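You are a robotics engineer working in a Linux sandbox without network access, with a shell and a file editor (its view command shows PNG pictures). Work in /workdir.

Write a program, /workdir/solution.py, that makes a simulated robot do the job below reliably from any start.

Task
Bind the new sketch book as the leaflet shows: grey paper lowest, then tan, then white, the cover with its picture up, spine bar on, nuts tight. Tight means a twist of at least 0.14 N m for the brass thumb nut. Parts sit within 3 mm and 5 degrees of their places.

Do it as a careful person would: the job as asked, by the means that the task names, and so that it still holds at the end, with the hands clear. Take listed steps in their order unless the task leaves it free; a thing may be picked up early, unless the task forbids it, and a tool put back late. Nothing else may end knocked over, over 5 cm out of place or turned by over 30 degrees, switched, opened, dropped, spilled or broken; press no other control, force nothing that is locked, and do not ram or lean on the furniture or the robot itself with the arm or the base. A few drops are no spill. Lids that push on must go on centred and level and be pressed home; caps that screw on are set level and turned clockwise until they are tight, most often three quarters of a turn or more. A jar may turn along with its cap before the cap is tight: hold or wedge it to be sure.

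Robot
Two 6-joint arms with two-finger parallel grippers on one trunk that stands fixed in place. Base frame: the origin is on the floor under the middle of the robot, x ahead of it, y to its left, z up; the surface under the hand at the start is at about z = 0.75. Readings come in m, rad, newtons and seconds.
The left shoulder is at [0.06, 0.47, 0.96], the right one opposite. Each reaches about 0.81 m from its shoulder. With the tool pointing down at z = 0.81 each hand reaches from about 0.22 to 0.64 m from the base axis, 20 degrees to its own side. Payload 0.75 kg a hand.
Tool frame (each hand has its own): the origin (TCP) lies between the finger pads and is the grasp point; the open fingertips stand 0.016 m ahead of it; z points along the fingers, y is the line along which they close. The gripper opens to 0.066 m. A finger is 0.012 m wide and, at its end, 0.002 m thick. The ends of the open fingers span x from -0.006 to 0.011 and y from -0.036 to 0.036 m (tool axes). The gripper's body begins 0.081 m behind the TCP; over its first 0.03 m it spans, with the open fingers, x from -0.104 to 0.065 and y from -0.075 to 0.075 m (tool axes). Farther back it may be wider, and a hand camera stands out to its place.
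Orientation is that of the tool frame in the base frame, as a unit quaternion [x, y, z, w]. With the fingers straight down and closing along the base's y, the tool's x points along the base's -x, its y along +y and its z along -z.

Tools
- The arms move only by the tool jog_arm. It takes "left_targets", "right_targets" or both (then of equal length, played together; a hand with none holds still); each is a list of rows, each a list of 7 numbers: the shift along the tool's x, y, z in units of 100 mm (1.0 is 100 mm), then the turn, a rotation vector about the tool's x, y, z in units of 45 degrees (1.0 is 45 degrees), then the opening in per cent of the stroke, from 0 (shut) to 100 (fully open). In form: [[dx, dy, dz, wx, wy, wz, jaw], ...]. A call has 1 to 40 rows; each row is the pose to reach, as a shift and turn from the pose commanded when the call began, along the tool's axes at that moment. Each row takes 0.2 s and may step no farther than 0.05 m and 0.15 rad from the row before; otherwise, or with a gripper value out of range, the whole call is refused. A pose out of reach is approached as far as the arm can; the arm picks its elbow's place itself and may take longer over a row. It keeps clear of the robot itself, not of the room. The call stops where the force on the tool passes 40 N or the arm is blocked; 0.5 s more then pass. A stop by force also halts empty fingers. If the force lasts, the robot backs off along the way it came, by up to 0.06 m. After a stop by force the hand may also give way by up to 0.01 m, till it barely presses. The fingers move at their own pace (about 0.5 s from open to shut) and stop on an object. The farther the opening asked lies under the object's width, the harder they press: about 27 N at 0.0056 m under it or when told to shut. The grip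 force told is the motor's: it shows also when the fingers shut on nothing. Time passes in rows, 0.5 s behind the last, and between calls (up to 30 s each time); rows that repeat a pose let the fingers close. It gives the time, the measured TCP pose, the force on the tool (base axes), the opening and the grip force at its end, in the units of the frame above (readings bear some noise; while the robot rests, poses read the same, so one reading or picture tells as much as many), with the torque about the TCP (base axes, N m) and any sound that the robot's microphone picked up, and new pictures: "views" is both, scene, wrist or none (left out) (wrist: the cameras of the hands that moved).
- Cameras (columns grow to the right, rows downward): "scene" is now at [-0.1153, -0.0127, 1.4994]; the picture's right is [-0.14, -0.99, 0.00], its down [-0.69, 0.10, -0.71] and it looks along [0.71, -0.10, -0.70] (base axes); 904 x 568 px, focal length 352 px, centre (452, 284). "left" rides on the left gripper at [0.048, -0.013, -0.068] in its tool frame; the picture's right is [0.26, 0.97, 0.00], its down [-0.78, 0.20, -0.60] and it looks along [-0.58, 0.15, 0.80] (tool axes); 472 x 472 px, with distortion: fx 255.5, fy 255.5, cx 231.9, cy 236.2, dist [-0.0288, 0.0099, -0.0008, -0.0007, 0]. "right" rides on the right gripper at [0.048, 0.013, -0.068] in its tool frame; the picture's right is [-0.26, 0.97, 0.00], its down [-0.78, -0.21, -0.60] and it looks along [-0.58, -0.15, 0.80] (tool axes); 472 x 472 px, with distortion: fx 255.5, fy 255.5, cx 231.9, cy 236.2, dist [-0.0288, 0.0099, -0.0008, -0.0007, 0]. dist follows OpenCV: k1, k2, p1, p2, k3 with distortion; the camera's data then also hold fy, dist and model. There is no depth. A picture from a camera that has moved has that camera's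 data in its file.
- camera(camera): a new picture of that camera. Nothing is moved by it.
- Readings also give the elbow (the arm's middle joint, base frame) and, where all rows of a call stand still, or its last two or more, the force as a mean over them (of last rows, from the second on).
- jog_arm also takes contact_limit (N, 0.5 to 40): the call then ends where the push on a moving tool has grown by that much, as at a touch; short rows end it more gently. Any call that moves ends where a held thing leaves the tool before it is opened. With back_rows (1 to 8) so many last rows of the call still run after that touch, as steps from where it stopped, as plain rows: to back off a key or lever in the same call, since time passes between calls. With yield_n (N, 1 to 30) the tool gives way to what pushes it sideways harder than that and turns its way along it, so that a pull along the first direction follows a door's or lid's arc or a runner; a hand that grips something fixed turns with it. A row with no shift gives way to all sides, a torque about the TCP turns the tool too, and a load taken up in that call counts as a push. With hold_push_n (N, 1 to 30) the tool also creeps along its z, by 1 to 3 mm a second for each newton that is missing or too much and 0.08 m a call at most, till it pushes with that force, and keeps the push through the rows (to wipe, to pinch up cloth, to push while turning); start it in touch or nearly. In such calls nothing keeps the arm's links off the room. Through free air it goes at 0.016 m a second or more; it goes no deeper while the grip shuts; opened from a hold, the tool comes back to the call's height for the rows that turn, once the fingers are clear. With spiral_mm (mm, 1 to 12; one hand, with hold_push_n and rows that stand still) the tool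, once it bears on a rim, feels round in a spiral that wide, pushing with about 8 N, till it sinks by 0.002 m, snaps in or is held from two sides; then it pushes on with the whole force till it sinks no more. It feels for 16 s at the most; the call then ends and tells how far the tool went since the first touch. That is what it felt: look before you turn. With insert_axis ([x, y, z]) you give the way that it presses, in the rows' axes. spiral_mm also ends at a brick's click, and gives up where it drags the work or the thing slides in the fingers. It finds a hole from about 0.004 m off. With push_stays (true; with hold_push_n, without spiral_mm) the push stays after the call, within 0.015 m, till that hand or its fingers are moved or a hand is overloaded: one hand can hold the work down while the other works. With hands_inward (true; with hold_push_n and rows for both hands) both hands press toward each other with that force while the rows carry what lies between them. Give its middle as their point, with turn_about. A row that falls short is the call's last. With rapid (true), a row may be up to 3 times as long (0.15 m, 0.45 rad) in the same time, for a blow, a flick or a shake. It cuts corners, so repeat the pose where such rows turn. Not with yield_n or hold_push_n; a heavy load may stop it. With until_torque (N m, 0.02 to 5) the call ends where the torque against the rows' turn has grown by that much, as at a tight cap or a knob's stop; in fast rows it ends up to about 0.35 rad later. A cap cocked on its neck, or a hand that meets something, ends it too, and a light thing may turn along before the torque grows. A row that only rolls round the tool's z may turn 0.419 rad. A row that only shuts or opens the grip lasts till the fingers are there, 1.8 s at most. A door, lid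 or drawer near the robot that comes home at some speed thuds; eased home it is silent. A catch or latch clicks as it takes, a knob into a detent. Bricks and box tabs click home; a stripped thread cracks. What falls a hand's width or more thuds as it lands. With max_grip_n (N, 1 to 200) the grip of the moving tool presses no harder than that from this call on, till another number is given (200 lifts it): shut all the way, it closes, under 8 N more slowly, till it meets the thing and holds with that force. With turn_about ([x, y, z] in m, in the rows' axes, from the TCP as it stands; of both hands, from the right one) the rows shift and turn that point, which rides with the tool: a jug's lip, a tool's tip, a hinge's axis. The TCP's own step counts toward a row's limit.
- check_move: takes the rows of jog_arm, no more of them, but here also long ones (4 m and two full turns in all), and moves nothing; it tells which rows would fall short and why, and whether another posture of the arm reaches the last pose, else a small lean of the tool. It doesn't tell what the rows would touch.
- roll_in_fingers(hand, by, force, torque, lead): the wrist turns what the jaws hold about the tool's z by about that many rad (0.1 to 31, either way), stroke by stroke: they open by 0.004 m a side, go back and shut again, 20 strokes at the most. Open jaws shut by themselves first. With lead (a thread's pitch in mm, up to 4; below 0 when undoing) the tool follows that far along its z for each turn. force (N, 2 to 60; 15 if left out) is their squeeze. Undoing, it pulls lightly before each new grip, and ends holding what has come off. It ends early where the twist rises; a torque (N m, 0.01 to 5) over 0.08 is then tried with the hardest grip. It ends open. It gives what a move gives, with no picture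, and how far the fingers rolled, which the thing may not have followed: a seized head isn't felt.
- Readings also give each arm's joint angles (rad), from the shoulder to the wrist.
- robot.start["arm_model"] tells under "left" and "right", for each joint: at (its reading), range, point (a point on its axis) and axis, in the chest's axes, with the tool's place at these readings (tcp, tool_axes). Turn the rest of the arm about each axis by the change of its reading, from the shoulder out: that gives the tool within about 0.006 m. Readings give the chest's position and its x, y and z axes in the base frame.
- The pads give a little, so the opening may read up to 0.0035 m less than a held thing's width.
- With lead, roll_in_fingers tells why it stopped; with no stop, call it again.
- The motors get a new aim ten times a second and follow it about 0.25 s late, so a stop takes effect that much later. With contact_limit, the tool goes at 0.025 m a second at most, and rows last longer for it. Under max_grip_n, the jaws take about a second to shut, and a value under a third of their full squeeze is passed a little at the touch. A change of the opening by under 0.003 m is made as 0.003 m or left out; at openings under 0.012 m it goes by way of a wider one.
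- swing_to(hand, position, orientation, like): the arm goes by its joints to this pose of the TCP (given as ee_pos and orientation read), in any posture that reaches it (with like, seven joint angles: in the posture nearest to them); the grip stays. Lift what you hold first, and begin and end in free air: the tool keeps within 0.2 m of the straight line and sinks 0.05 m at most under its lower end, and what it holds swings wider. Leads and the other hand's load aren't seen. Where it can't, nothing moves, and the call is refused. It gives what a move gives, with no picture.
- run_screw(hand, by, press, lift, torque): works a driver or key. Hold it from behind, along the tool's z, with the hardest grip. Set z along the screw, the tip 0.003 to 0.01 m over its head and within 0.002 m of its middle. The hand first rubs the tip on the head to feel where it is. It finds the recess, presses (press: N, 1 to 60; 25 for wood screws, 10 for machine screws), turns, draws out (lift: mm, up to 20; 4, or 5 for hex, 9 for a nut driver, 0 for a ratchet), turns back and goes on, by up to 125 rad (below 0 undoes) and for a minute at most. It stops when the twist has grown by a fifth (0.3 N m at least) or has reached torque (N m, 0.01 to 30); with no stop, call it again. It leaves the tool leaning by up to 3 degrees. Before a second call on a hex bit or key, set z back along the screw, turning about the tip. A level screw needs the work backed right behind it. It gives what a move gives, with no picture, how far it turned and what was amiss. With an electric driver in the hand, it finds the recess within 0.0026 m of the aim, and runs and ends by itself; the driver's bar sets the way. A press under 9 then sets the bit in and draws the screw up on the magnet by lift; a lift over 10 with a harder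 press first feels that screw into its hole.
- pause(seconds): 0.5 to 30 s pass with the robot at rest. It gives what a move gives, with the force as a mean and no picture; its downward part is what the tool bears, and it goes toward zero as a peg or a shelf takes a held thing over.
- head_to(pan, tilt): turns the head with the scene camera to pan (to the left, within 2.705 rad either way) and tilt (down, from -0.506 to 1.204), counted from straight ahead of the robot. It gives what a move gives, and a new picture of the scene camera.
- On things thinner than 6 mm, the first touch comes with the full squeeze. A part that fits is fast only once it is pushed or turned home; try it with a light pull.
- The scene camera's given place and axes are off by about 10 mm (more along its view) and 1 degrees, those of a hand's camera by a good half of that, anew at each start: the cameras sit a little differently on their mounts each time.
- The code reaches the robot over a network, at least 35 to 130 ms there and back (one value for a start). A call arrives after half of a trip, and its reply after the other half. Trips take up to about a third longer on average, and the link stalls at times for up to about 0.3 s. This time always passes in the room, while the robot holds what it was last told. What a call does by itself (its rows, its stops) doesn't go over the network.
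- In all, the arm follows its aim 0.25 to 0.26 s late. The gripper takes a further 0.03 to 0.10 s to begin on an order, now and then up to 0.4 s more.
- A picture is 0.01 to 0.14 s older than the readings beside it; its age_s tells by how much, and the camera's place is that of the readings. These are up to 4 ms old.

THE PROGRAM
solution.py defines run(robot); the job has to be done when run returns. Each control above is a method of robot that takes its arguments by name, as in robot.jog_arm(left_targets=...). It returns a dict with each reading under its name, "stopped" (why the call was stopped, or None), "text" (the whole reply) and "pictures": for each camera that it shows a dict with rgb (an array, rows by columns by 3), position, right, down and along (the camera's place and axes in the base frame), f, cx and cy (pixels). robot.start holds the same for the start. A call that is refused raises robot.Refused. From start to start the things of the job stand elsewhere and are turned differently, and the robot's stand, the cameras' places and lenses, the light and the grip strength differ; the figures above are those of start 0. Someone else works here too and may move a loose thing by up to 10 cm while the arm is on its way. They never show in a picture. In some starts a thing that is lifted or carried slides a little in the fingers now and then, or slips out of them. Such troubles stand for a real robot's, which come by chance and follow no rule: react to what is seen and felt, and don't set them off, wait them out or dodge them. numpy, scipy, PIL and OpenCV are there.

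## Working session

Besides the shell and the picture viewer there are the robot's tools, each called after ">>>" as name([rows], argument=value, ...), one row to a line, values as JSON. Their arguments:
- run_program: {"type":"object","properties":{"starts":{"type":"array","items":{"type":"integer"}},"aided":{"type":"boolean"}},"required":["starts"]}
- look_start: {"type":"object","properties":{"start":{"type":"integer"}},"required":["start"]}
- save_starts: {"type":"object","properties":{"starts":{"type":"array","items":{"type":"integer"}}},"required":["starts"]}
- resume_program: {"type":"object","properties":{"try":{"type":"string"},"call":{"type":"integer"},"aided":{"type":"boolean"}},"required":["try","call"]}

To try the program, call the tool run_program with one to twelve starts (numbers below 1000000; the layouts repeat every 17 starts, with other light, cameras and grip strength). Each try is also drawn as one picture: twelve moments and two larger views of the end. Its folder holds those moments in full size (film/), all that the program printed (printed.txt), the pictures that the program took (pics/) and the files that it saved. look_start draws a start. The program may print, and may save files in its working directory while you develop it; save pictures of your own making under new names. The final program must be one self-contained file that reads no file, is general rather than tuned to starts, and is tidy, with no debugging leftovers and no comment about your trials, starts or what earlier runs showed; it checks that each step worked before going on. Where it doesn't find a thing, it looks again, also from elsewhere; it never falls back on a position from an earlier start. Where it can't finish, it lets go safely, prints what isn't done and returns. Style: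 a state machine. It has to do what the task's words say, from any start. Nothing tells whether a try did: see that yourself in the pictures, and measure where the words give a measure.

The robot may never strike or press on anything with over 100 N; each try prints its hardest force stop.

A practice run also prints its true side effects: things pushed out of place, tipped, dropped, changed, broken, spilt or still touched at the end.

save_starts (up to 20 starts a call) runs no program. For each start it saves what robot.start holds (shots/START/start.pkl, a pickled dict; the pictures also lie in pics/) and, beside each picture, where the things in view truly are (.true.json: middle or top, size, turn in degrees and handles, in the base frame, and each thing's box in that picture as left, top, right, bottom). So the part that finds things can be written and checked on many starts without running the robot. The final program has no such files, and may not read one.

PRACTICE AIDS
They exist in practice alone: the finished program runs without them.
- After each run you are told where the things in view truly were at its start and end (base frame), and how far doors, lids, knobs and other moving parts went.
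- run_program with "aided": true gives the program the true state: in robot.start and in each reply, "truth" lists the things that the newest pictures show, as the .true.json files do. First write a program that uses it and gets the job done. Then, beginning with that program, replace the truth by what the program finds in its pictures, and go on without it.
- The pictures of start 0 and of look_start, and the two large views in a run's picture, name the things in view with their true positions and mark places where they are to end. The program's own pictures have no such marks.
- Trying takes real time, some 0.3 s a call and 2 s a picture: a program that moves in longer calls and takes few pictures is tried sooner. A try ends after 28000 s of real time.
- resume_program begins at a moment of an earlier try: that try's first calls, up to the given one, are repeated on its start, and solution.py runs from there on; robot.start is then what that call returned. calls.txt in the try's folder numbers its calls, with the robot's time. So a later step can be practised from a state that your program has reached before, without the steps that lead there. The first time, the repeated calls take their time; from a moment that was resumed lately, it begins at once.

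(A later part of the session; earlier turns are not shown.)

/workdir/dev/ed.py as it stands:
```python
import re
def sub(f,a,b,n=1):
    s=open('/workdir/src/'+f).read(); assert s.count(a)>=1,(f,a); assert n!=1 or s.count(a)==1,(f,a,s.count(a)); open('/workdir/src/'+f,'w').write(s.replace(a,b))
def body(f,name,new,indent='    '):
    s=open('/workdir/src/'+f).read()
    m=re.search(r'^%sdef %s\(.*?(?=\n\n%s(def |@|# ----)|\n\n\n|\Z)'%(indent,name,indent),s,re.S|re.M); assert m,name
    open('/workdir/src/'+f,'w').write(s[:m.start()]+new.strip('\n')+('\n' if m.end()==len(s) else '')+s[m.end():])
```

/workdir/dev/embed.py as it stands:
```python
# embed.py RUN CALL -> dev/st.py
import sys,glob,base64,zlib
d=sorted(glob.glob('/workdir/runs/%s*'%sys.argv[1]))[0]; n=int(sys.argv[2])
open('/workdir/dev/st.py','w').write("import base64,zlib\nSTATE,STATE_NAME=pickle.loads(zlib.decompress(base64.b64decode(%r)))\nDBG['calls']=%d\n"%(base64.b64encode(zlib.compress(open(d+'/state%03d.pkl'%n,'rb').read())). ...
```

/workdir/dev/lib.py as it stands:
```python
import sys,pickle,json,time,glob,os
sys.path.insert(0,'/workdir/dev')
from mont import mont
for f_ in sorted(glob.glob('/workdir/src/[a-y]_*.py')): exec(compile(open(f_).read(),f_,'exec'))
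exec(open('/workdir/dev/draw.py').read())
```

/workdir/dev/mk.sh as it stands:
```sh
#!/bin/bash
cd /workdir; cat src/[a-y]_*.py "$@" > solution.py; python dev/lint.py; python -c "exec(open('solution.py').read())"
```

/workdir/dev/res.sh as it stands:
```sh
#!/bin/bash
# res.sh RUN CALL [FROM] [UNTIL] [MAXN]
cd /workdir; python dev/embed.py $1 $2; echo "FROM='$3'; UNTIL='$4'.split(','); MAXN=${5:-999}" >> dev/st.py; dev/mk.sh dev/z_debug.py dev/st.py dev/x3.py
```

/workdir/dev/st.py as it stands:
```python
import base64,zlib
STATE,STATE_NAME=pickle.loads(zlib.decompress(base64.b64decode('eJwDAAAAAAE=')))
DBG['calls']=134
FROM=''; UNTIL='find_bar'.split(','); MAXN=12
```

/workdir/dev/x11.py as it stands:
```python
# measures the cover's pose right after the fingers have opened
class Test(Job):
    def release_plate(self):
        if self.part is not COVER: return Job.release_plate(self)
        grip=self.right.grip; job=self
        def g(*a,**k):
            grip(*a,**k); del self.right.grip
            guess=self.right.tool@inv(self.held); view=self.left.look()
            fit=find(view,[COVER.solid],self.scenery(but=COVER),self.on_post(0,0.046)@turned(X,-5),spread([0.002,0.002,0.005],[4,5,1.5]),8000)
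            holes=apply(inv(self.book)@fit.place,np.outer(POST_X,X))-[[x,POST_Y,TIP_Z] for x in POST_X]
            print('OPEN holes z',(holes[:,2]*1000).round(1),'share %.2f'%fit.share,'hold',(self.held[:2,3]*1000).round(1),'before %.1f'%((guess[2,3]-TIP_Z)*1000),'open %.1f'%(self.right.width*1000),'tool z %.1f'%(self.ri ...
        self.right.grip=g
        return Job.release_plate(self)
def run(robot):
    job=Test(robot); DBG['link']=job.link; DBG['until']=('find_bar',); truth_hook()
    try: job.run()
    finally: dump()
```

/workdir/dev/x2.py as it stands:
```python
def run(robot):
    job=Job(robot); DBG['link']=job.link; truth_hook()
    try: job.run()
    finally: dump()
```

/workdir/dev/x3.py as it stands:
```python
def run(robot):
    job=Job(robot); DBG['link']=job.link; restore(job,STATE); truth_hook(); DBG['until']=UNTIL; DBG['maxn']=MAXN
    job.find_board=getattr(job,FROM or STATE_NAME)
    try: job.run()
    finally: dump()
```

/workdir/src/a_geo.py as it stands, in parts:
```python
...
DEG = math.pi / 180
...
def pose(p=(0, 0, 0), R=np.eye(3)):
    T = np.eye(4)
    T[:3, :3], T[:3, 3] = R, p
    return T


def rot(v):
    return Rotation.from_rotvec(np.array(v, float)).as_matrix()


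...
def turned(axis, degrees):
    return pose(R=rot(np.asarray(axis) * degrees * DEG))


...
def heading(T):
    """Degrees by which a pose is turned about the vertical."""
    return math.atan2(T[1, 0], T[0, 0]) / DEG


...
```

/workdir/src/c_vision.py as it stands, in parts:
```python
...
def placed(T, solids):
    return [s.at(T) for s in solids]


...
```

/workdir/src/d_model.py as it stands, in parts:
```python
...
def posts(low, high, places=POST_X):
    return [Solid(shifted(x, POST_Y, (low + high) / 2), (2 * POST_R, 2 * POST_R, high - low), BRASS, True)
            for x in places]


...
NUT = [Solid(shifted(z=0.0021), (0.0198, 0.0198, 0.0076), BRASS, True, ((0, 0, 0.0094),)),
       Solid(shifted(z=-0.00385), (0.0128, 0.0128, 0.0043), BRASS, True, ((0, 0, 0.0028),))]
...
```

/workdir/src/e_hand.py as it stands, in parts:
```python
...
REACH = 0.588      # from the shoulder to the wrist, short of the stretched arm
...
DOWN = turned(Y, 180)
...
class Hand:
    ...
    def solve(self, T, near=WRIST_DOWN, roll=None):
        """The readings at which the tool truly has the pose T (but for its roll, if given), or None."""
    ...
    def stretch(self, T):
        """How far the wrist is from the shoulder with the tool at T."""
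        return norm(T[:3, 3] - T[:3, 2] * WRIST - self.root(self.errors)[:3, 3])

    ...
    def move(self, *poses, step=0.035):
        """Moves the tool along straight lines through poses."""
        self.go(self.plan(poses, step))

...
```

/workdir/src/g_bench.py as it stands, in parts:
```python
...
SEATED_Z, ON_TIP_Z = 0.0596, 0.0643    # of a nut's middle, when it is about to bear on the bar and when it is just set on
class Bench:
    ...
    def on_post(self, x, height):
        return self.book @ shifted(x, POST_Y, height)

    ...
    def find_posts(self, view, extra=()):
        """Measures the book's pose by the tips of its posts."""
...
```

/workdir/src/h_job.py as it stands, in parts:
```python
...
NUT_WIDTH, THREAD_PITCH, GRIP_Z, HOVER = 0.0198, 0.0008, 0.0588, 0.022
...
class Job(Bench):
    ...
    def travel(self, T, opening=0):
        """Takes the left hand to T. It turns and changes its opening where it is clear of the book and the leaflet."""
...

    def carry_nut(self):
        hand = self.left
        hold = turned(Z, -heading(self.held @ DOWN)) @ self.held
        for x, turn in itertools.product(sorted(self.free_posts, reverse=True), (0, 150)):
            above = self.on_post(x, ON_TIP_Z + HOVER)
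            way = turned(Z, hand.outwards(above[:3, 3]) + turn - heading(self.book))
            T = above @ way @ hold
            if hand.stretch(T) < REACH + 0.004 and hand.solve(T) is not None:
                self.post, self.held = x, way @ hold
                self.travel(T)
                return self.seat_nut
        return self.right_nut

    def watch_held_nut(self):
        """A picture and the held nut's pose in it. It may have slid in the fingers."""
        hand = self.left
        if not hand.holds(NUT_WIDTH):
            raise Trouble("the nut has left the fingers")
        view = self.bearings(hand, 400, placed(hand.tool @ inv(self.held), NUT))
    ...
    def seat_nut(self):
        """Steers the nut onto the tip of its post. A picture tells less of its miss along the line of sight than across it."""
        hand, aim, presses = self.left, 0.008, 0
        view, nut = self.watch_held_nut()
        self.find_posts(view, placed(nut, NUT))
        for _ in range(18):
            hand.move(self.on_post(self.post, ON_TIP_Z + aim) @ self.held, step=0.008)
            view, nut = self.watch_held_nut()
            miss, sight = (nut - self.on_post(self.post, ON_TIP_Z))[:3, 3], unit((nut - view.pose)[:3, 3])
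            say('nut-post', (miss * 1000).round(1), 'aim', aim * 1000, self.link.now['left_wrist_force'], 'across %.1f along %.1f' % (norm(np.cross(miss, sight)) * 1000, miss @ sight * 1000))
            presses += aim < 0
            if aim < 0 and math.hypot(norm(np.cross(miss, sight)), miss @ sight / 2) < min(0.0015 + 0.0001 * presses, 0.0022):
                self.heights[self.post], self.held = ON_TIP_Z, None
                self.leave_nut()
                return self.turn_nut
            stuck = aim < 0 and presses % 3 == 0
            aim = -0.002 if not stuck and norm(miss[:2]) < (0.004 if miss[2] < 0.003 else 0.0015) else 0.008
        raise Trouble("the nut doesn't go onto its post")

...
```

```bash
cd /workdir && d=$(ls -dt runs/0* | head -1); echo $d; grep -v "^    fit" $d/log.txt | grep -v "truth back" | cut -c1-170 | head -40; dev/res.sh 053_start64 134 "" find_bar 12
```

```text
runs/054_start57
[136 198s] == check_part
[137 198s] posts [-0.7 -0.5 0.0 | -0.0 0.0 -0.1] 0.49
[137 198s] seated [0.2 -1.7 11.1 | 0.6 8.6 2.3] 0.83
[137 198s] colour [53. 53. 54.] [np.float64(0.13), np.float64(1.29)]
[137 198s] == retake_plate
[144 208s] width 0.0022 33.2 [-1.0 4.7 1.3 | -1.0 -0.2 -0.1]
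[144 208s] == thread_part
[145 208s] holes [[2.7, -2.2, 0.6], [2.1, -0.3, -6.6], [1.5, 1.5, -13.7]] aim 5.0 aside [0. 0. 0.] [-14.4, -11.6, 21.7]
[147 210s] holes [[-0.2, 0.3, -6.3], [-0.3, 0.2, -8.6], [-0.3, 0.1, -10.8]] aim 4.0 aside [0. 0. 0.] [3.6, 2.1, -7.9]
[147 210s] == release_plate
[150 218s] == check_part
[151 218s] posts [0.3 0.2 0.0 | -0.0 0.0 0.3] 0.75
[151 218s] seated [-0.7 -1.5 -0.0 | 0.1 0.3 0.0] 0.91
[151 218s] colour [62. 64. 65.] [np.float64(0.23), np.float64(1.12)]
[151 218s] picture 155.97398 45.132935Traceback (most recent call last):
  File "<string>", line 1, in <module>
    exec(open('solution.py').read())
    ~~~~^^^^^^^^^^^^^^^^^^^^^^^^^^^^
  File "<string>", line 1982, in <module>
EOFError: Ran out of input
```

>>> resume_program(try="053_start64", call=134, aided=true)

```text
start 64: the program crashed; ended at 187 s after 0 calls; force stops 0; side effects: none; picture: runs/055_start64/film.png
truly, at the start (base frame, m): back cover with posts middle [0.475, 0.055, 0.804], turned -90.0 degrees; grey paper block middle [0.465, -0.195, 0.86], turned 163.0 degrees; tan paper block middle [0.465, -0.285, 0.86], turned 138.0 degrees; white paper block middle [0.465, -0.15, 0.86], turned 146.0 degrees; front cover with daisies middle [0.465, -0.238, 0.863], turned 90.0 degrees; spine bar middle [0.465, 0.23, 0.776], turned -90.0 degrees; brass thumb nut middle [0.496, 0.275, 0.769], turned 105.0 degrees; brass thumb nut middle [0.591, 0.108, 0.769], turned -78.0 degrees; brass thumb nut middle [0.555, 0.19, 0.769], turned 120.0 degrees; binding drawing board middle [0.565, 0.02, 0.773], turned -90.0 degrees; daisy card set middle [0.59, -0.657, 0.759], turned -93.0 degrees; leaflet middle [0.722, 0.02, 0.895], turned -90.0 degrees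; red paint tin middle [0.69, -0.657, 0.76], turned -87.0 degrees
truly, at the end (base frame, m): back cover with posts middle [0.475, 0.054, 0.804], turned -90.0 degrees; grey paper block middle [0.475, 0.055, 0.792], turned -90.0 degrees; tan paper block middle [0.473, 0.056, 0.797], turned -91.0 degrees; white paper block middle [0.473, 0.056, 0.802], turned -91.0 degrees; front cover with daisies middle [0.478, 0.053, 0.816], turned -88.0 degrees; spine bar middle [0.465, 0.23, 0.776], turned -90.0 degrees; brass thumb nut middle [0.496, 0.275, 0.769], turned 105.0 degrees; brass thumb nut middle [0.591, 0.108, 0.769], turned -78.0 degrees; brass thumb nut middle [0.555, 0.19, 0.769], turned 120.0 degrees; binding drawing board middle [0.565, 0.02, 0.773], turned -90.0 degrees; leaflet middle [0.722, 0.02, 0.895], turned -90.0 degrees
Traceback (most recent call last):
  File "solution.py", line 1982, in <module>
    STATE,STATE_NAME=pickle.loads(zlib.decompress(base64.b64decode('eJwDAAAAAAE=')))
                     ~~~~~~~~~~~~^^^^^^^^^^^^^^^^^^^^^^^^^^^^^^^^^^^^^^^^^^^^^^^^^^^
EOFError: Ran out of input
```

```bash
cd /workdir && d=$(ls -dt runs/0* | head -1); echo $d; grep -v "^    fit" $d/log.txt | grep -v "truth back" | cut -c1-170 | head -40
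```

```text
runs/055_start64grep: runs/055_start64/log.txt: No such file or directory
```

```bash
cd /workdir && dev/mk.sh dev/z_debug.py dev/x11.py
```

```text
(no output)
```

>>> run_program(starts=[57,64,53,67,68,69], aided=true)

```text
start 57: the program ran to its end; ended at 179 s after 125 calls; force stops 0; side effects: none; picture: runs/056_start57/film.png
truly, at the start (base frame, m): back cover with posts middle [0.425, -0.095, 0.804], turned -90.0 degrees; grey paper block middle [0.415, -0.345, 0.86], turned 167.0 degrees; tan paper block middle [0.415, -0.435, 0.86], turned 143.0 degrees; white paper block middle [0.415, -0.3, 0.86], turned 152.0 degrees; front cover with daisies middle [0.415, -0.388, 0.863], turned 90.0 degrees; spine bar middle [0.415, 0.08, 0.776], turned -90.0 degrees; brass thumb nut middle [0.299, 0.025, 0.769], turned -146.0 degrees; brass thumb nut middle [0.373, 0.123, 0.769], turned 121.0 degrees; brass thumb nut middle [0.422, 0.293, 0.756], turned 125.0 degrees; binding drawing board middle [0.515, -0.13, 0.773], turned -90.0 degrees; leaflet middle [0.672, -0.13, 0.895], turned -90.0 degrees
truly, at the end (base frame, m): back cover with posts middle [0.425, -0.094, 0.804], turned -90.0 degrees; grey paper block middle [0.425, -0.092, 0.792], turned -90.0 degrees; tan paper block middle [0.426, -0.091, 0.797], turned -90.0 degrees; white paper block middle [0.424, -0.092, 0.802], turned -90.0 degrees; front cover with daisies middle [0.424, -0.095, 0.806], turned -90.0 degrees; spine bar middle [0.416, 0.081, 0.776], turned -90.0 degrees; brass thumb nut middle [0.3, 0.026, 0.769], turned -146.0 degrees; brass thumb nut middle [0.374, 0.124, 0.769], turned 121.0 degrees; brass thumb nut middle [0.422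, 0.293, 0.756], turned 125.0 degrees; binding drawing board middle [0.516, -0.129, 0.773], turned -90.0 degrees; leaflet middle [0.672, -0.13, 0.895], turned -90.0 degrees
OPEN holes z [-16.8 -16.7 -16.5] share 0.87 hold [ -43.3 -136.4] before -7.3 open 33.4 tool z 78.8 [-2.0, -4.6, 7.2]

start 64: the program ran to its end; ended at 159 s after 118 calls; force stops 0; side effects: none; picture: runs/056_start64/film.png
truly, at the start (base frame, m): back cover with posts middle [0.475, 0.055, 0.804], turned -90.0 degrees; grey paper block middle [0.465, -0.195, 0.86], turned 163.0 degrees; tan paper block middle [0.465, -0.285, 0.86], turned 138.0 degrees; white paper block middle [0.465, -0.15, 0.86], turned 146.0 degrees; front cover with daisies middle [0.465, -0.238, 0.863], turned 90.0 degrees; spine bar middle [0.465, 0.23, 0.776], turned -90.0 degrees; brass thumb nut middle [0.496, 0.275, 0.769], turned 105.0 degrees; brass thumb nut middle [0.591, 0.108, 0.769], turned -78.0 degrees; brass thumb nut middle [0.555, 0.19, 0.769], turned 120.0 degrees; binding drawing board middle [0.565, 0.02, 0.773], turned -90.0 degrees; daisy card set middle [0.59, -0.657, 0.759], turned -93.0 degrees; leaflet middle [0.722, 0.02, 0.895], turned -90.0 degrees; red paint tin middle [0.69, -0.657, 0.76], turned -87.0 degrees
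truly, at the end (base frame, m): back cover with posts middle [0.475, 0.055, 0.804], turned -90.0 degrees; grey paper block middle [0.474, 0.057, 0.792], turned -90.0 degrees; tan paper block middle [0.474, 0.057, 0.797], turned -90.0 degrees; white paper block middle [0.473, 0.057, 0.802], turned -91.0 degrees; front cover with daisies middle [0.474, 0.055, 0.806], turned -90.0 degrees; spine bar middle [0.465, 0.23, 0.776], turned -90.0 degrees; brass thumb nut middle [0.496, 0.275, 0.769], turned 105.0 degrees; brass thumb nut middle [0.591, 0.108, 0.769], turned -78.0 degrees; brass thumb nut middle [0.555, 0.19, 0.769], turned 120.0 degrees; binding drawing board middle [0.565, 0.02, 0.773], turned -90.0 degrees; leaflet middle [0.722, 0.02, 0.895], turned -90.0 degrees
OPEN holes z [-16.3 -16.  -15.8] share 0.71 hold [ -41.7 -138.3] before -7.5 open 33.4 tool z 80.4 [-1.4, -1.9, 2.8]

start 53: the program ran to its end; ended at 171 s after 121 calls; force stops 0; side effects: none; picture: runs/056_start53/film.png
truly, at the start (base frame, m): back cover with posts middle [0.525, 0.005, 0.804], turned -90.0 degrees; grey paper block middle [0.515, -0.245, 0.86], turned 165.0 degrees; tan paper block middle [0.515, -0.335, 0.86], turned 140.0 degrees; white paper block middle [0.515, -0.2, 0.86], turned 149.0 degrees; front cover with daisies middle [0.515, -0.288, 0.863], turned 90.0 degrees; spine bar middle [0.515, 0.18, 0.776], turned -90.0 degrees; brass thumb nut middle [0.56, 0.351, 0.756], turned 87.0 degrees; brass thumb nut middle [0.664, 0.227, 0.769], turned 48.0 degrees; brass thumb nut middle [0.408, 0.152, 0.769], turned 110.0 degrees; daisy card set middle [0.64, -0.707, 0.759], turned -93.0 degrees; binding drawing board middle [0.615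, -0.03, 0.773], turned -90.0 degrees
truly, at the end (base frame, m): back cover with posts middle [0.525, 0.006, 0.804], turned -90.0 degrees; grey paper block middle [0.525, 0.008, 0.792], turned -90.0 degrees; tan paper block middle [0.523, 0.008, 0.797], turned -91.0 degrees; white paper block middle [0.524, 0.009, 0.802], turned -90.0 degrees; front cover with daisies middle [0.525, 0.006, 0.806], turned -90.0 degrees; spine bar middle [0.516, 0.181, 0.776], turned -90.0 degrees; brass thumb nut middle [0.56, 0.351, 0.756], turned 87.0 degrees; brass thumb nut middle [0.665, 0.228, 0.769], turned 48.0 degrees; brass thumb nut middle [0.409, 0.153, 0.769], turned 110.0 degrees; binding drawing board middle [0.616, -0.029, 0.773], turned -90.0 degrees; leaflet middle [0.772, -0.03, 0.895], turned -90.0 degrees
OPEN holes z [-15.7 -15.9 -16.1] share 0.83 hold [ -37.9 -139.4] before -11.0 open 29.9 tool z 78.7 [-0.5, 1.0, -4.5]

start 67: the program ran to its end; ended at 158 s after 124 calls; force stops 0; side effects: none; picture: runs/056_start67/film.png
truly, at the start (base frame, m): back cover with posts middle [0.425, 0.005, 0.804], turned -90.0 degrees; grey paper block middle [0.415, -0.245, 0.86], turned 162.0 degrees; tan paper block middle [0.415, -0.335, 0.86], turned 139.0 degrees; white paper block middle [0.415, -0.2, 0.86], turned 147.0 degrees; front cover with daisies middle [0.415, -0.288, 0.863], turned 90.0 degrees; spine bar middle [0.415, 0.18, 0.776], turned -90.0 degrees; brass thumb nut middle [0.386, 0.263, 0.769], turned 30.0 degrees; brass thumb nut middle [0.544, 0.106, 0.769], turned 160.0 degrees; brass thumb nut middle [0.322, 0.269, 0.769], turned 11.0 degrees; binding drawing board middle [0.515, -0.03, 0.773], turned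 -90.0 degrees; leaflet middle [0.672, -0.03, 0.895], turned -90.0 degrees
truly, at the end (base frame, m): back cover with posts middle [0.425, 0.006, 0.804], turned -90.0 degrees; grey paper block middle [0.424, 0.007, 0.792], turned -90.0 degrees; tan paper block middle [0.423, 0.008, 0.797], turned -91.0 degrees; white paper block middle [0.424, 0.007, 0.802], turned -90.0 degrees; front cover with daisies middle [0.424, 0.005, 0.806], turned -90.0 degrees; spine bar middle [0.415, 0.18, 0.776], turned -90.0 degrees; brass thumb nut middle [0.386, 0.263, 0.769], turned 30.0 degrees; brass thumb nut middle [0.544, 0.106, 0.769], turned 160.0 degrees; brass thumb nut middle [0.322, 0.269, 0.769], turned 11.0 degrees; binding drawing board middle [0.515, -0.03, 0.773], turned -90.0 degrees; leaflet middle [0.672, -0.03, 0.895], turned -90.0 degrees
OPEN holes z [-14.6 -14.  -13.5] share 0.77 hold [ -42.4 -136.7] before -2.6 open 42.5 tool z 85.7 [-4.3, -8.8, 9.9]

start 68: the program ran to its end; ended at 161 s after 120 calls; force stops 0; side effects: none; picture: runs/056_start68/film.png
truly, at the start (base frame, m): back cover with posts middle [0.475, -0.045, 0.804], turned -90.0 degrees; grey paper block middle [0.465, -0.295, 0.86], turned 161.0 degrees; tan paper block middle [0.465, -0.385, 0.86], turned 139.0 degrees; white paper block middle [0.465, -0.25, 0.86], turned 147.0 degrees; front cover with daisies middle [0.465, -0.338, 0.863], turned 90.0 degrees; spine bar middle [0.465, 0.13, 0.776], turned -90.0 degrees; brass thumb nut middle [0.543, 0.226, 0.769], turned 48.0 degrees; brass thumb nut middle [0.502, 0.076, 0.769], turned -131.0 degrees; brass thumb nut middle [0.317, 0.269, 0.769], turned 124.0 degrees; binding drawing board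 middle [0.565, -0.08, 0.773], turned -90.0 degrees
truly, at the end (base frame, m): back cover with posts middle [0.475, -0.045, 0.804], turned -90.0 degrees; grey paper block middle [0.474, -0.043, 0.792], turned -91.0 degrees; tan paper block middle [0.476, -0.043, 0.797], turned -90.0 degrees; white paper block middle [0.473, -0.043, 0.802], turned -91.0 degrees; front cover with daisies middle [0.474, -0.046, 0.806], turned -90.0 degrees; spine bar middle [0.465, 0.13, 0.776], turned -90.0 degrees; brass thumb nut middle [0.543, 0.226, 0.769], turned 48.0 degrees; brass thumb nut middle [0.502, 0.076, 0.769], turned -131.0 degrees; brass thumb nut middle [0.317, 0.269, 0.769], turned 124.0 degrees; binding drawing board middle [0.565, -0.08, 0.773], turned -90.0 degrees; leaflet middle [0.722, -0.08, 0.895], turned -90.0 degrees
OPEN holes z [-16.1 -16.  -15.9] share 0.76 hold [ -41.9 -138.5] before -4.5 open 38.3 tool z 81.3 [-1.1, -1.3, 3.3]

start 69: the program ran to its end; ended at 165 s after 120 calls; force stops 0; side effects: none; picture: runs/056_start69/film.png
truly, at the start (base frame, m): back cover with posts middle [0.425, -0.045, 0.804], turned -90.0 degrees; grey paper block middle [0.415, -0.295, 0.86], turned 161.0 degrees; tan paper block middle [0.415, -0.385, 0.86], turned 140.0 degrees; white paper block middle [0.415, -0.25, 0.86], turned 147.0 degrees; front cover with daisies middle [0.415, -0.338, 0.863], turned 90.0 degrees; spine bar middle [0.415, 0.13, 0.776], turned -90.0 degrees; brass thumb nut middle [0.387, 0.229, 0.769], turned -152.0 degrees; brass thumb nut middle [0.283, 0.224, 0.769], turned 30.0 degrees; brass thumb nut middle [0.513, 0.096, 0.769], turned -126.0 degrees; binding drawing board middle [0.515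, -0.08, 0.773], turned -90.0 degrees; leaflet middle [0.672, -0.08, 0.895], turned -90.0 degrees
truly, at the end (base frame, m): back cover with posts middle [0.425, -0.044, 0.804], turned -90.0 degrees; grey paper block middle [0.424, -0.043, 0.792], turned -90.0 degrees; tan paper block middle [0.423, -0.042, 0.797], turned -91.0 degrees; white paper block middle [0.423, -0.042, 0.802], turned -91.0 degrees; front cover with daisies middle [0.425, -0.045, 0.806], turned -90.0 degrees; spine bar middle [0.415, 0.13, 0.776], turned -90.0 degrees; brass thumb nut middle [0.387, 0.229, 0.769], turned -152.0 degrees; brass thumb nut middle [0.283, 0.224, 0.769], turned 30.0 degrees; brass thumb nut middle [0.513, 0.096, 0.769], turned -126.0 degrees; binding drawing board middle [0.515, -0.08, 0.773], turned -90.0 degrees; leaflet middle [0.672, -0.08, 0.895], turned -90.0 degrees
OPEN holes z [-16.1 -16.3 -16.5] share 0.73 hold [ -41.9 -138.1] before -7.1 open 35.3 tool z 80.9 [-1.0, -3.7, -4.8]
```

```bash
cd /workdir && for s in 53 57; do grep -v "^    fit" runs/052_start$s/log.txt | grep -v "truth back" | grep -B12 -A6 "isn't between" | cut -c1-170; echo; done; grep -v "^    fit" runs/052_start59/log.txt | grep -v "slid" | grep -B42 "doesn't go onto" | sed 's/truth back\[\([^]]*\)\].* bras\(\[[^]]*0\.8[0-9]*\] y[-0-9.]* t[0-9]*\).*/T \1 \2/' | cut -c1-130 | paste - - | cut -c1-220
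```

```text
[240 363s] book [-0.3 0.4 0.0 | 0.0 0.0 -0.1] 0.46
[240 363s]   post [-0.8 -0.1 0.9 | 0.0 -0.0 0.0] 0.53 0.275
[240 363s] nut on post [46.1 81.4 60.2] 0
[241 365s]    low tip [ 0.9  1.2 60.9] lean 15.2 j6 -2.24 w 30.1 0.1 F [-8.4, 6.1, 2.0] Tz 0.01
[242 366s]    shut tip [ 1.1  1.1 60.3] lean 15.2 j6 -2.24 w 20.0 16.4 F [-4.2, 2.2, 1.8] Tz 0.00
[243 370s]    turned 4.51 firm 0 height 59.6 tip [ 0.5 -0.6 63.6] lean 15.3 j6 2.27 w 17.5 4.1 F [2.8, -3.0, 11.2] Tz 0.00
[245 373s] == turn_nut
[245 373s] == tighten_nut
[247 375s] book [-0.3 0.1 0.0 | 0.0 0.0 -0.1] 0.37
[247 375s]   post [0.1 -0.1 0.1 | -0.0 -0.0 0.0] 0.7 0.26
[247 375s] nut on post [47.  80.9 59.6] 0
[250 379s]    low tip [ 3.2  1.  61.2] lean 16.1 j6 -0.88 w 29.7 0.1 F [14.6, -11.6, -1.0] Tz -0.02
[251 380s] TROUBLE the nut on the post isn't between the fingers
[251 380s] == recover
[253 383s] == take_up
[253 383s] == check_posts
[256 389s] book [-0.3 -0.1 0.0 | 0.0 0.0 -0.3] 0.77
[256 389s]   post [-0.1 0.7 -11.2 | 0.0 -0.0 -0.0] 0.29 0.046
[256 389s]   post [0.3 0.1 1.2 | 0.0 -0.0 -0.0] 0.23 0.013

[836 1034s] book [-0.3 0.3 -0.0 | -0.0 -0.0 -0.4] 0.79
[836 1034s]   post [-0.0 0.1 -2.4 | 0.0 0.0 0.0] 0.82 0.206
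[836 1034s]   post [-0.1 0.3 -2.4 | 0.0 0.0 0.0] 0.8 0.208
[836 1034s]   post [0.0 0.1 -2.4 | 0.0 0.0 0.0] 0.74 0.201
[836 1034s] on posts {-0.047: 0.0596, 0.0: 0.0596, 0.047: 0.0596} {0.047: 1, 0.0: 1, -0.047: 1} {0.047: 1, 0.0: 1, -0.047: 1}
[839 1040s] == turn_nut
[839 1040s] == tighten_nut
[841 1041s] book [-0.3 8.4 -0.0 | -0.0 -0.0 -0.4] 0.46
[841 1041s]   post [-0.1 0.2 -0.5 | 0.0 0.0 -0.0] 0.62 0.257
[841 1041s] nut on post [46.8 89.3 59.6] 0
[842 1043s]    low tip [ 1.8  0.9 59.9] lean 11.8 j6 -0.89 w 29.8 0.1 F [-10.2, 12.7, -0.3] Tz 0.06
[843 1045s]    STOPPED jog_arm stopped in row 2 (left hand): the held thing left the tool; the commanded pose is now the measured one
[843 1045s] TROUBLE the nut on the post isn't between the fingers
[843 1045s] == recover
[845 1048s] == take_up
[845 1048s] == check_posts
[848 1054s] book [-0.4 8.1 -0.0 | -0.0 -0.0 -0.6] 0.75
[848 1054s]   post [-0.1 0.2 -2.4 | 0.0 -0.0 0.0] 0.79 0.193
[848 1054s]   post [-0.0 0.2 -2.4 | 0.0 -0.0 0.0] 0.75 0.188

[190 281s] == seat_nut	[191 281s]      T 0.475, 0.005, 0.804 [0.523, 0.085, 0.845] y179.0 t0
[191 281s] posts [-0.5 -0.7 -0.0 | 0.0 0.0 -0.2] 0.39	[193 283s]      T 0.475, 0.005, 0.804 [0.522, 0.086, 0.828] y178.0 t1
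[193 283s] nut-post [-0.7  0.4  6. ] aim 8.0 [2.2, -1.5, 3.0] across 2.3 along -5.6	[195 285s]      T 0.475, 0.005, 0.804 [0.523, 0.086, 0.826] y178.0 t0
[195 285s]    not placed	[195 285s] nut-post [-0.6  0.4  3.4] aim -2.0 [6.8, -5.2, 2.9] across 1.3 along -3.2
[197 287s]      T 0.476, 0.005, 0.804 [0.523, 0.086, 0.826] y178.0 t0	[197 287s] nut-post [-1.6  0.7  5.3] aim -2.0 [-7.3, 5.1, 10.9] across 1.6 along -5.4
[199 289s]      T 0.476, 0.005, 0.804 [0.523, 0.086, 0.826] y177.0 t0	[199 289s] nut-post [-2.   0.6  4.8] aim 8.0 [10.2, -7.5, -0.9] across 1.3 along -5.1
[201 291s]      T 0.476, 0.005, 0.804 [0.523, 0.085, 0.826] y177.0 t0	[201 291s] nut-post [-2.   0.4  4.1] aim 8.0 [7.6, -6.7, -0.8] across 1.2 along -4.4
[203 292s]      T 0.476, 0.005, 0.804 [0.523, 0.085, 0.826] y177.0 t0	[203 292s] nut-post [-1.7  0.3  3.1] aim 8.0 [8.6, -7.6, -2.0] across 0.9 along -3.5
[205 293s]      T 0.476, 0.005, 0.805 [0.523, 0.086, 0.827] y177.0 t0	[205 293s] nut-post [-2.   0.6  4.4] aim 8.0 [-0.8, -0.5, -6.1] across 1.2 along -4.7
[207 295s]      T 0.476, 0.005, 0.804 [0.528, 0.084, 0.835] y177.0 t1	[207 295s] nut-post [ 3.2 -1.  11.4] aim 8.0 [3.7, -3.8, -2.0] across 9.9 along -6.5
[209 296s]      T 0.476, 0.005, 0.804 [0.527, 0.085, 0.834] y177.0 t1	[209 296s] nut-post [ 1.8 -0.3 12.4] aim 8.0 [8.2, -6.2, -1.7] across 9.4 along -8.3
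[211 298s]      T 0.476, 0.005, 0.804 [0.525, 0.085, 0.831] y177.0 t1	[211 298s] nut-post [ 0.2 -0.2  9.5] aim 8.0 [1.1, -0.3, 2.1] across 6.3 along -7.1
[213 299s]      T 0.476, 0.005, 0.804 [0.526, 0.084, 0.827] y174.0 t18	[213 299s] nut-post [ 1.1 -1.   4.7] aim -2.0 [3.2, -1.7, 8.3] across 4.2 along -2.6
[215 303s]      T 0.475, 0.005, 0.804 [0.522, 0.089, 0.83] y160.0 t14	[215 303s]    not placed
[215 303s] nut-post [-3.6  3.9  7.5] aim 8.0 [8.2, -6.2, -2.3] across 3.5 along -8.5	[217 306s]      T 0.476, 0.004, 0.804 [0.524, 0.086, 0.828] y160.0 t3
[217 306s] nut-post [-1.6  0.8  5.4] aim 8.0 [-7.6, 7.3, 0.2] across 2.4 along -5.2	[219 307s]      T 0.476, 0.004, 0.804 [0.525, 0.084, 0.829] y160.0 t3
[219 307s] nut-post [-0.7 -0.8  6.2] aim 8.0 [-8.1, 6.3, -0.5] across 4.3 along -4.6	[221 309s]      T 0.476, 0.004, 0.804 [0.526, 0.083, 0.828] y163.0 t6
[221 309s] nut-post [ 1.8 -2.5  3.6] aim -2.0 [-0.9, -0.4, 8.0] across 4.7 along -0.6	[223 310s]      T 0.475, 0.006, 0.804 [0.521, 0.087, 0.829] y163.0 t1
[223 310s] nut-post [-4.6  1.8  5.3] aim 8.0 [7.4, -7.7, -7.6] across 0.3 along -7.3	[225 311s]      T 0.475, 0.006, 0.804 [0.525, 0.086, 0.829] y163.0 t1
[225 311s] nut-post [-0.8  1.   6.1] aim 8.0 [-7.7, 5.8, 1.2] across 3.5 along -5.2	[227 313s]      T 0.475, 0.005, 0.804 [0.527, 0.084, 0.828] y164.0 t7
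[227 313s]    not placed	[227 313s] nut-post [ 3.3 -1.8  3.3] aim -2.0 [-0.8, -0.1, 9.2] across 5.0 along 0.4
[227 313s] TROUBLE the nut doesn't go onto its post	
```

```bash
cd /workdir && awk '/^\[186 /{p=1} /^\[201 /{p=0} p' runs/052_start59/log.txt | grep -v "truth\|slid" | cut -c1-130
```

```text
[186 275s] width 0.0196
    fit 209 v66 l 11 solids share 0.88 n 43 cost 0.2 moved [0.1 0.1 -0.0 | -0.0 0.1 -0.0]
    fit 210 v66 l 2 solids share 0.66 n 72 cost 0.4 moved [-1.1 -0.4 0.0 | -0.0 -0.0 -0.0]
[187 275s] nut [-1.1 -0.4 0.0 | 0.0 -0.0 0.0] 0.66
[187 275s] in hand [1.0 0.3 1.8 | 0.3 0.2 -0.3] [ 2.1 -0.2 12.2] pitch 6
[187 275s] == carry_nut
[190 281s] == seat_nut
    fit 211 v67 l 11 solids share 0.89 n 74 cost 4.5 moved [0.7 -4.5 5.1 | 0.3 -0.1 0.0]
    fit 212 v67 l 2 solids share 0.50 n 56 cost 0.2 moved [-0.3 -0.1 0.4 | -0.0 -0.0 0.0]
    fit 213 v67 l 2 solids share 0.60 n 67 cost 0.7 moved [-1.1 0.3 1.4 | 0.8 2.2 -0.1]
    fit 214 v67 l 3 solids share 0.39 n 19 cost 6.5 moved [-0.5 -2.3 0.0 | -0.0 -0.0 -0.4]
    fit 215 v67 l 3 solids share 0.39 n 19 cost 0.7 moved [-0.4 -2.7 0.0 | -0.0 0.0 -0.2]
[191 281s] posts [-0.5 -0.7 -0.0 | 0.0 0.0 -0.2] 0.39
    fit 216 v68 l 11 solids share 0.59 n 83 cost 2.8 moved [0.9 2.3 -1.8 | -0.2 -0.0 -0.1]
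    fit 217 v68 l 2 solids share 0.53 n 60 cost 0.2 moved [0.2 0.3 -0.4 | -0.0 -0.0 -0.0]
    fit 218 v68 l 2 solids share 0.68 n 74 cost 0.2 moved [-0.2 0.4 -0.1 | 2.0 2.4 -0.0]
[193 283s] nut-post [-0.7  0.4  6. ] aim 8.0 [2.2, -1.5, 3.0] across 2.3 along -5.6
    fit 219 v69 l 11 solids share 0.74 n 37 cost 0.3 moved [-0.1 -0.2 0.6 | -0.0 -0.0 -0.0]
    fit 220 v69 l 11 solids share 0.73 n 38 cost 0.2 moved [-0.1 -0.2 0.9 | 0.1 -0.0 0.0]
[195 285s]    not placed
    fit 221 v69 l 2 solids share 0.58 n 63 cost 0.0 moved [0.2 0.2 -0.1 | 0.0 0.0 -0.0]
[195 285s] nut-post [-0.6  0.4  3.4] aim -2.0 [6.8, -5.2, 2.9] across 1.3 along -3.2
    fit 222 v70 l 11 solids share 0.74 n 79 cost 1.0 moved [-0.5 0.0 0.8 | -0.0 -0.0 -0.1]
    fit 223 v70 l 2 solids share 0.53 n 58 cost 0.0 moved [0.0 0.3 0.1 | -0.0 -0.0 -0.0]
    fit 224 v70 l 2 solids share 0.70 n 76 cost 0.5 moved [-0.9 0.5 1.5 | 1.6 3.0 -0.1]
[197 287s] nut-post [-1.6  0.7  5.3] aim -2.0 [-7.3, 5.1, 10.9] across 1.6 along -5.4
    fit 225 v71 l 11 solids share 0.64 n 97 cost 0.5 moved [0.2 -0.1 -0.1 | 0.1 0.1 -0.1]
    fit 226 v71 l 2 solids share 0.50 n 54 cost 0.1 moved [0.1 -0.4 -0.3 | 0.0 -0.0 -0.0]
    fit 227 v71 l 2 solids share 0.74 n 80 cost 0.4 moved [-0.3 -0.2 0.1 | 1.5 2.6 -0.1]
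[199 289s] nut-post [-2.   0.6  4.8] aim 8.0 [10.2, -7.5, -0.9] across 1.3 along -5.1
```

```bash
cd /workdir && python dev/show.py 052_start59 3 1.1 211 214 216 219 222 224
```

```text
(no output)
```

View /workdir/v/a.png

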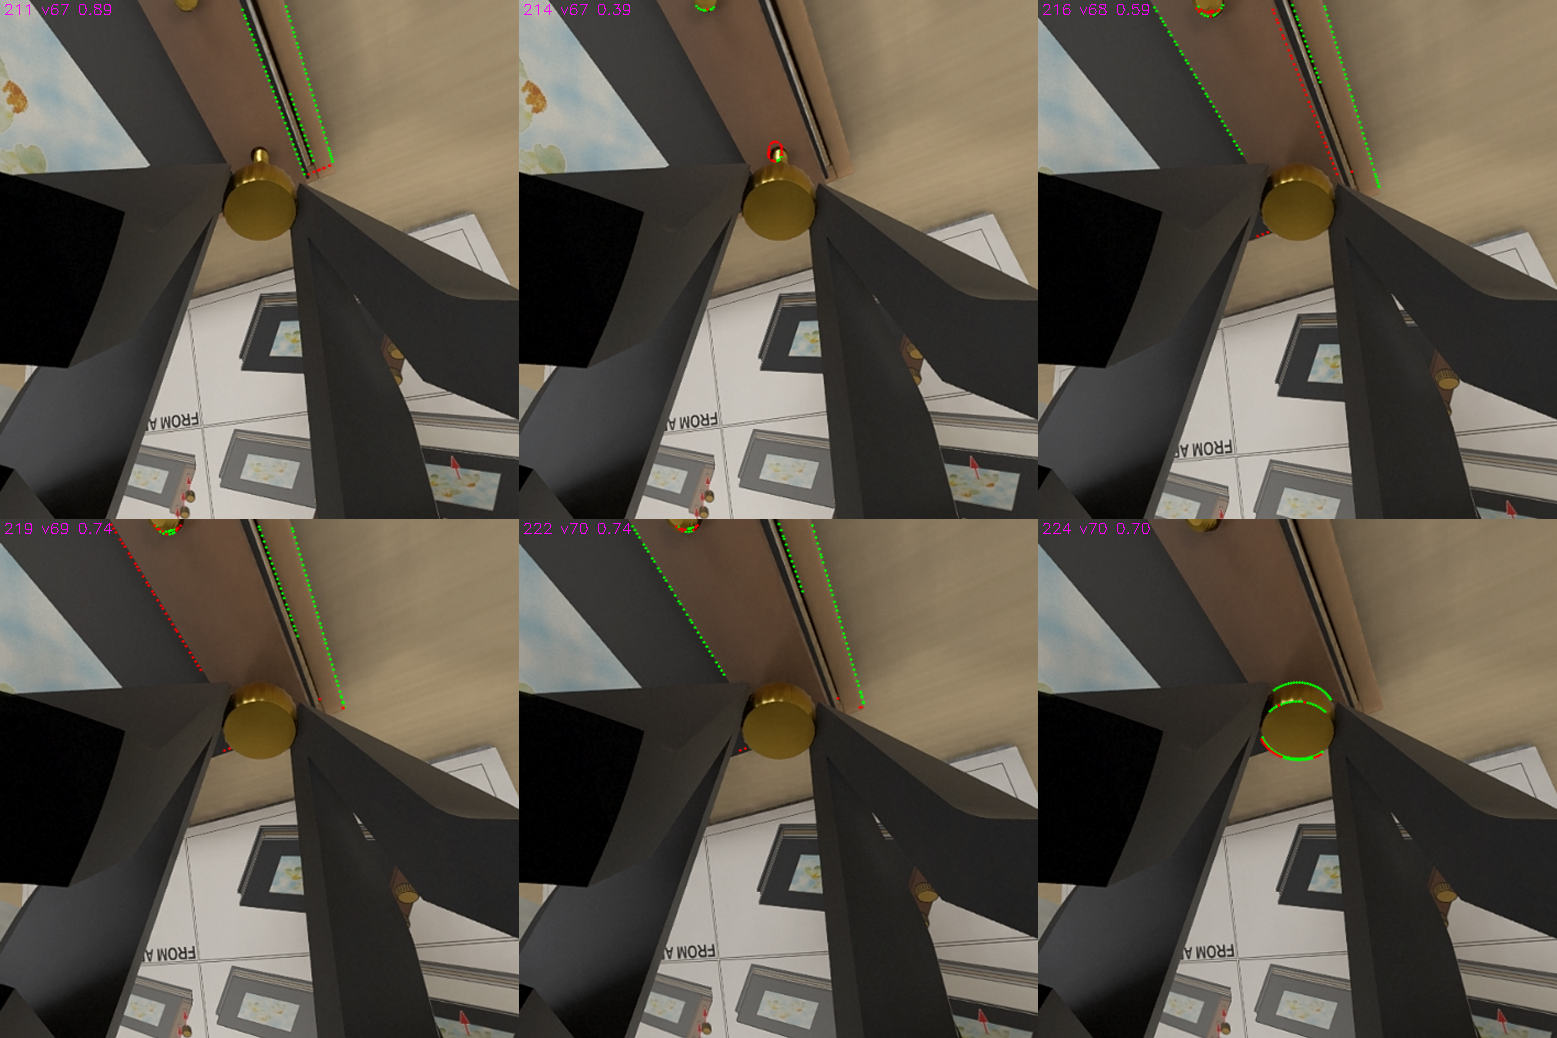

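```bash
cd /workdir && python - <<'E'
exec(open('dev/ed.py').read())
body('h_job.py','carry_nut','''
    def carry_nut(self):
        """Brings the nut near the farthest free post that it can reach, to where the camera sees all the posts."""
        hand = self.left
        hold = turned(Z, -heading(self.held @ DOWN)) @ self.held
        for x, turn in itertools.product(sorted(self.free_posts, reverse=True), (0, 150)):
            above = self.on_post(x, ON_TIP_Z + HOVER)
            outwards = hand.outwards(above[:3, 3])
            way = turned(Z, outwards + turn - heading(self.book))
            T = above @ way @ hold
            if hand.stretch(T) < REACH + 0.004 and hand.solve(T) is not None:
                self.post, self.held = x, way @ hold
                self.travel(pose(rot(Z * outwards * DEG) @ [-0.025, 0, 0.025]) @ T)
                self.find_posts(*self.watch_held_nut_())
                hand.move(self.on_post(x, ON_TIP_Z + HOVER) @ self.held, step=0.015)
                return self.seat_nut
        return self.right_nut
''')
sub('h_job.py','''                self.find_posts(*self.watch_held_nut_())
''','''                view, nut = self.watch_held_nut()
                self.find_posts(view, placed(nut, NUT))
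''')
sub('h_job.py','''                hand.move(self.on_post(x, ON_TIP_Z + HOVER) @ self.held, step=0.015)
''','')
sub('h_job.py','''                view, nut = self.watch_held_nut()
                self.find_posts(view, placed(nut, NUT))
''','')
sub('h_job.py','''        for _ in range(18):
            hand.move(self.on_post(self.post, ON_TIP_Z + aim) @ self.held, step=0.008)
''','''        hand.move(self.on_post(self.post, ON_TIP_Z + HOVER) @ self.held, step=0.015)
        for _ in range(18):
            hand.move(self.on_post(self.post, ON_TIP_Z + aim) @ self.held, step=0.008)
''')
E
cat > dev/first.py <<'E'
# first strokes: where the tips were when shut and after the stroke; seatings: presses and outcome
import sys,re,glob,numpy as np
for run in sys.argv[1:]:
    R=[];N=[];lost=0
    for f in sorted(glob.glob('/workdir/runs/%s*/log.txt'%run)):
        L=[l for l in open(f) if not l.startswith('    fit')]; n=0
        for i,l in enumerate(L):
            if '== seat_nut' in l: n=0
            if 'nut-post' in l: n+=1; last=l
            if '== turn_nut' in l and 'nut-post' in L[i-1]:
                N.append((n,float(last.split('across')[1].split()[0]),float(last.split('along')[1])))
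                blk=L[i:i+14]; g=lambda k:[np.array(re.search(r'tip \[(.*?)\]',x).group(1).split(),float) for x in blk if k in x and ' tip ' in x]
                if g('shut') and g('turned'): R.append(np.r_[g('shut')[0],g('turned')[0]])
            lost+= "TROUBLE the nut isn't seen on" in l or "doesn't go onto its" in l or 'on the post isn' in l
    R=np.array(R);N=np.array(N); p=lambda v:np.percentile(v,[5,25,50,75,95,100]).round(1)
    print(run,'seatings',len(N),'troubles',lost,'pictures',p(N[:,0]),'across',p(N[:,1]),'along',p(N[:,2]))
    print('   rise',p(R[:,5]-R[:,2]),'drift',p(np.hypot(*(R[:,3:5]-R[:,:2]).T)),'off centre at end',p(np.hypot(*R[:,3:5].T)))
E
python dev/first.py 052; dev/mk.sh dev/z_debug.py dev/x2.py; python - <<'E'
import re,glob,numpy as np
R=[]
for f in sorted(glob.glob('/workdir/runs/050*/log.txt')):
    L=[l for l in open(f) if not l.startswith('    fit')]
    for i,l in enumerate(L):
        if '== turn_nut' in l and 'nut-post' in L[i-1]:
            blk=L[i:i+14]; g=lambda k:[np.array(re.search(r'tip \[(.*?)\]',x).group(1).split(),float) for x in blk if k in x and ' tip ' in x]
            if g('shut') and g('turned'): R.append(np.r_[g('shut')[0],g('turned')[0]])
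R=np.array(R); p=lambda v:np.percentile(v,[5,25,50,75,95,100]).round(1)
print('050 rise',p(R[:,5]-R[:,2]),'drift',p(np.hypot(*(R[:,3:5]-R[:,:2]).T)),'off centre at end',p(np.hypot(*R[:,3:5].T)))
E
```

```text
052 seatings 33 troubles 3 pictures [2.  2.  2.  3.  6.8 8. ] across [0.2 0.4 0.5 0.9 1.3 1.4] along [-2.7 -2.1 -0.8  0.3  1.1  1.5]
   rise [-6.  -3.1 -1.9 -1.  -0.2  0.6] drift [0.4 0.7 1.2 1.9 2.6 2.8] off centre at end [0.6 1.2 1.7 2.2 3.3 3.5]
050 rise [-2.2 -1.1 -0.6  0.   1.3  2.3] drift [0.3 1.1 1.5 1.8 2.5 2.7] off centre at end [0.4 1.1 1.6 1.9 3.1 3.2]
```

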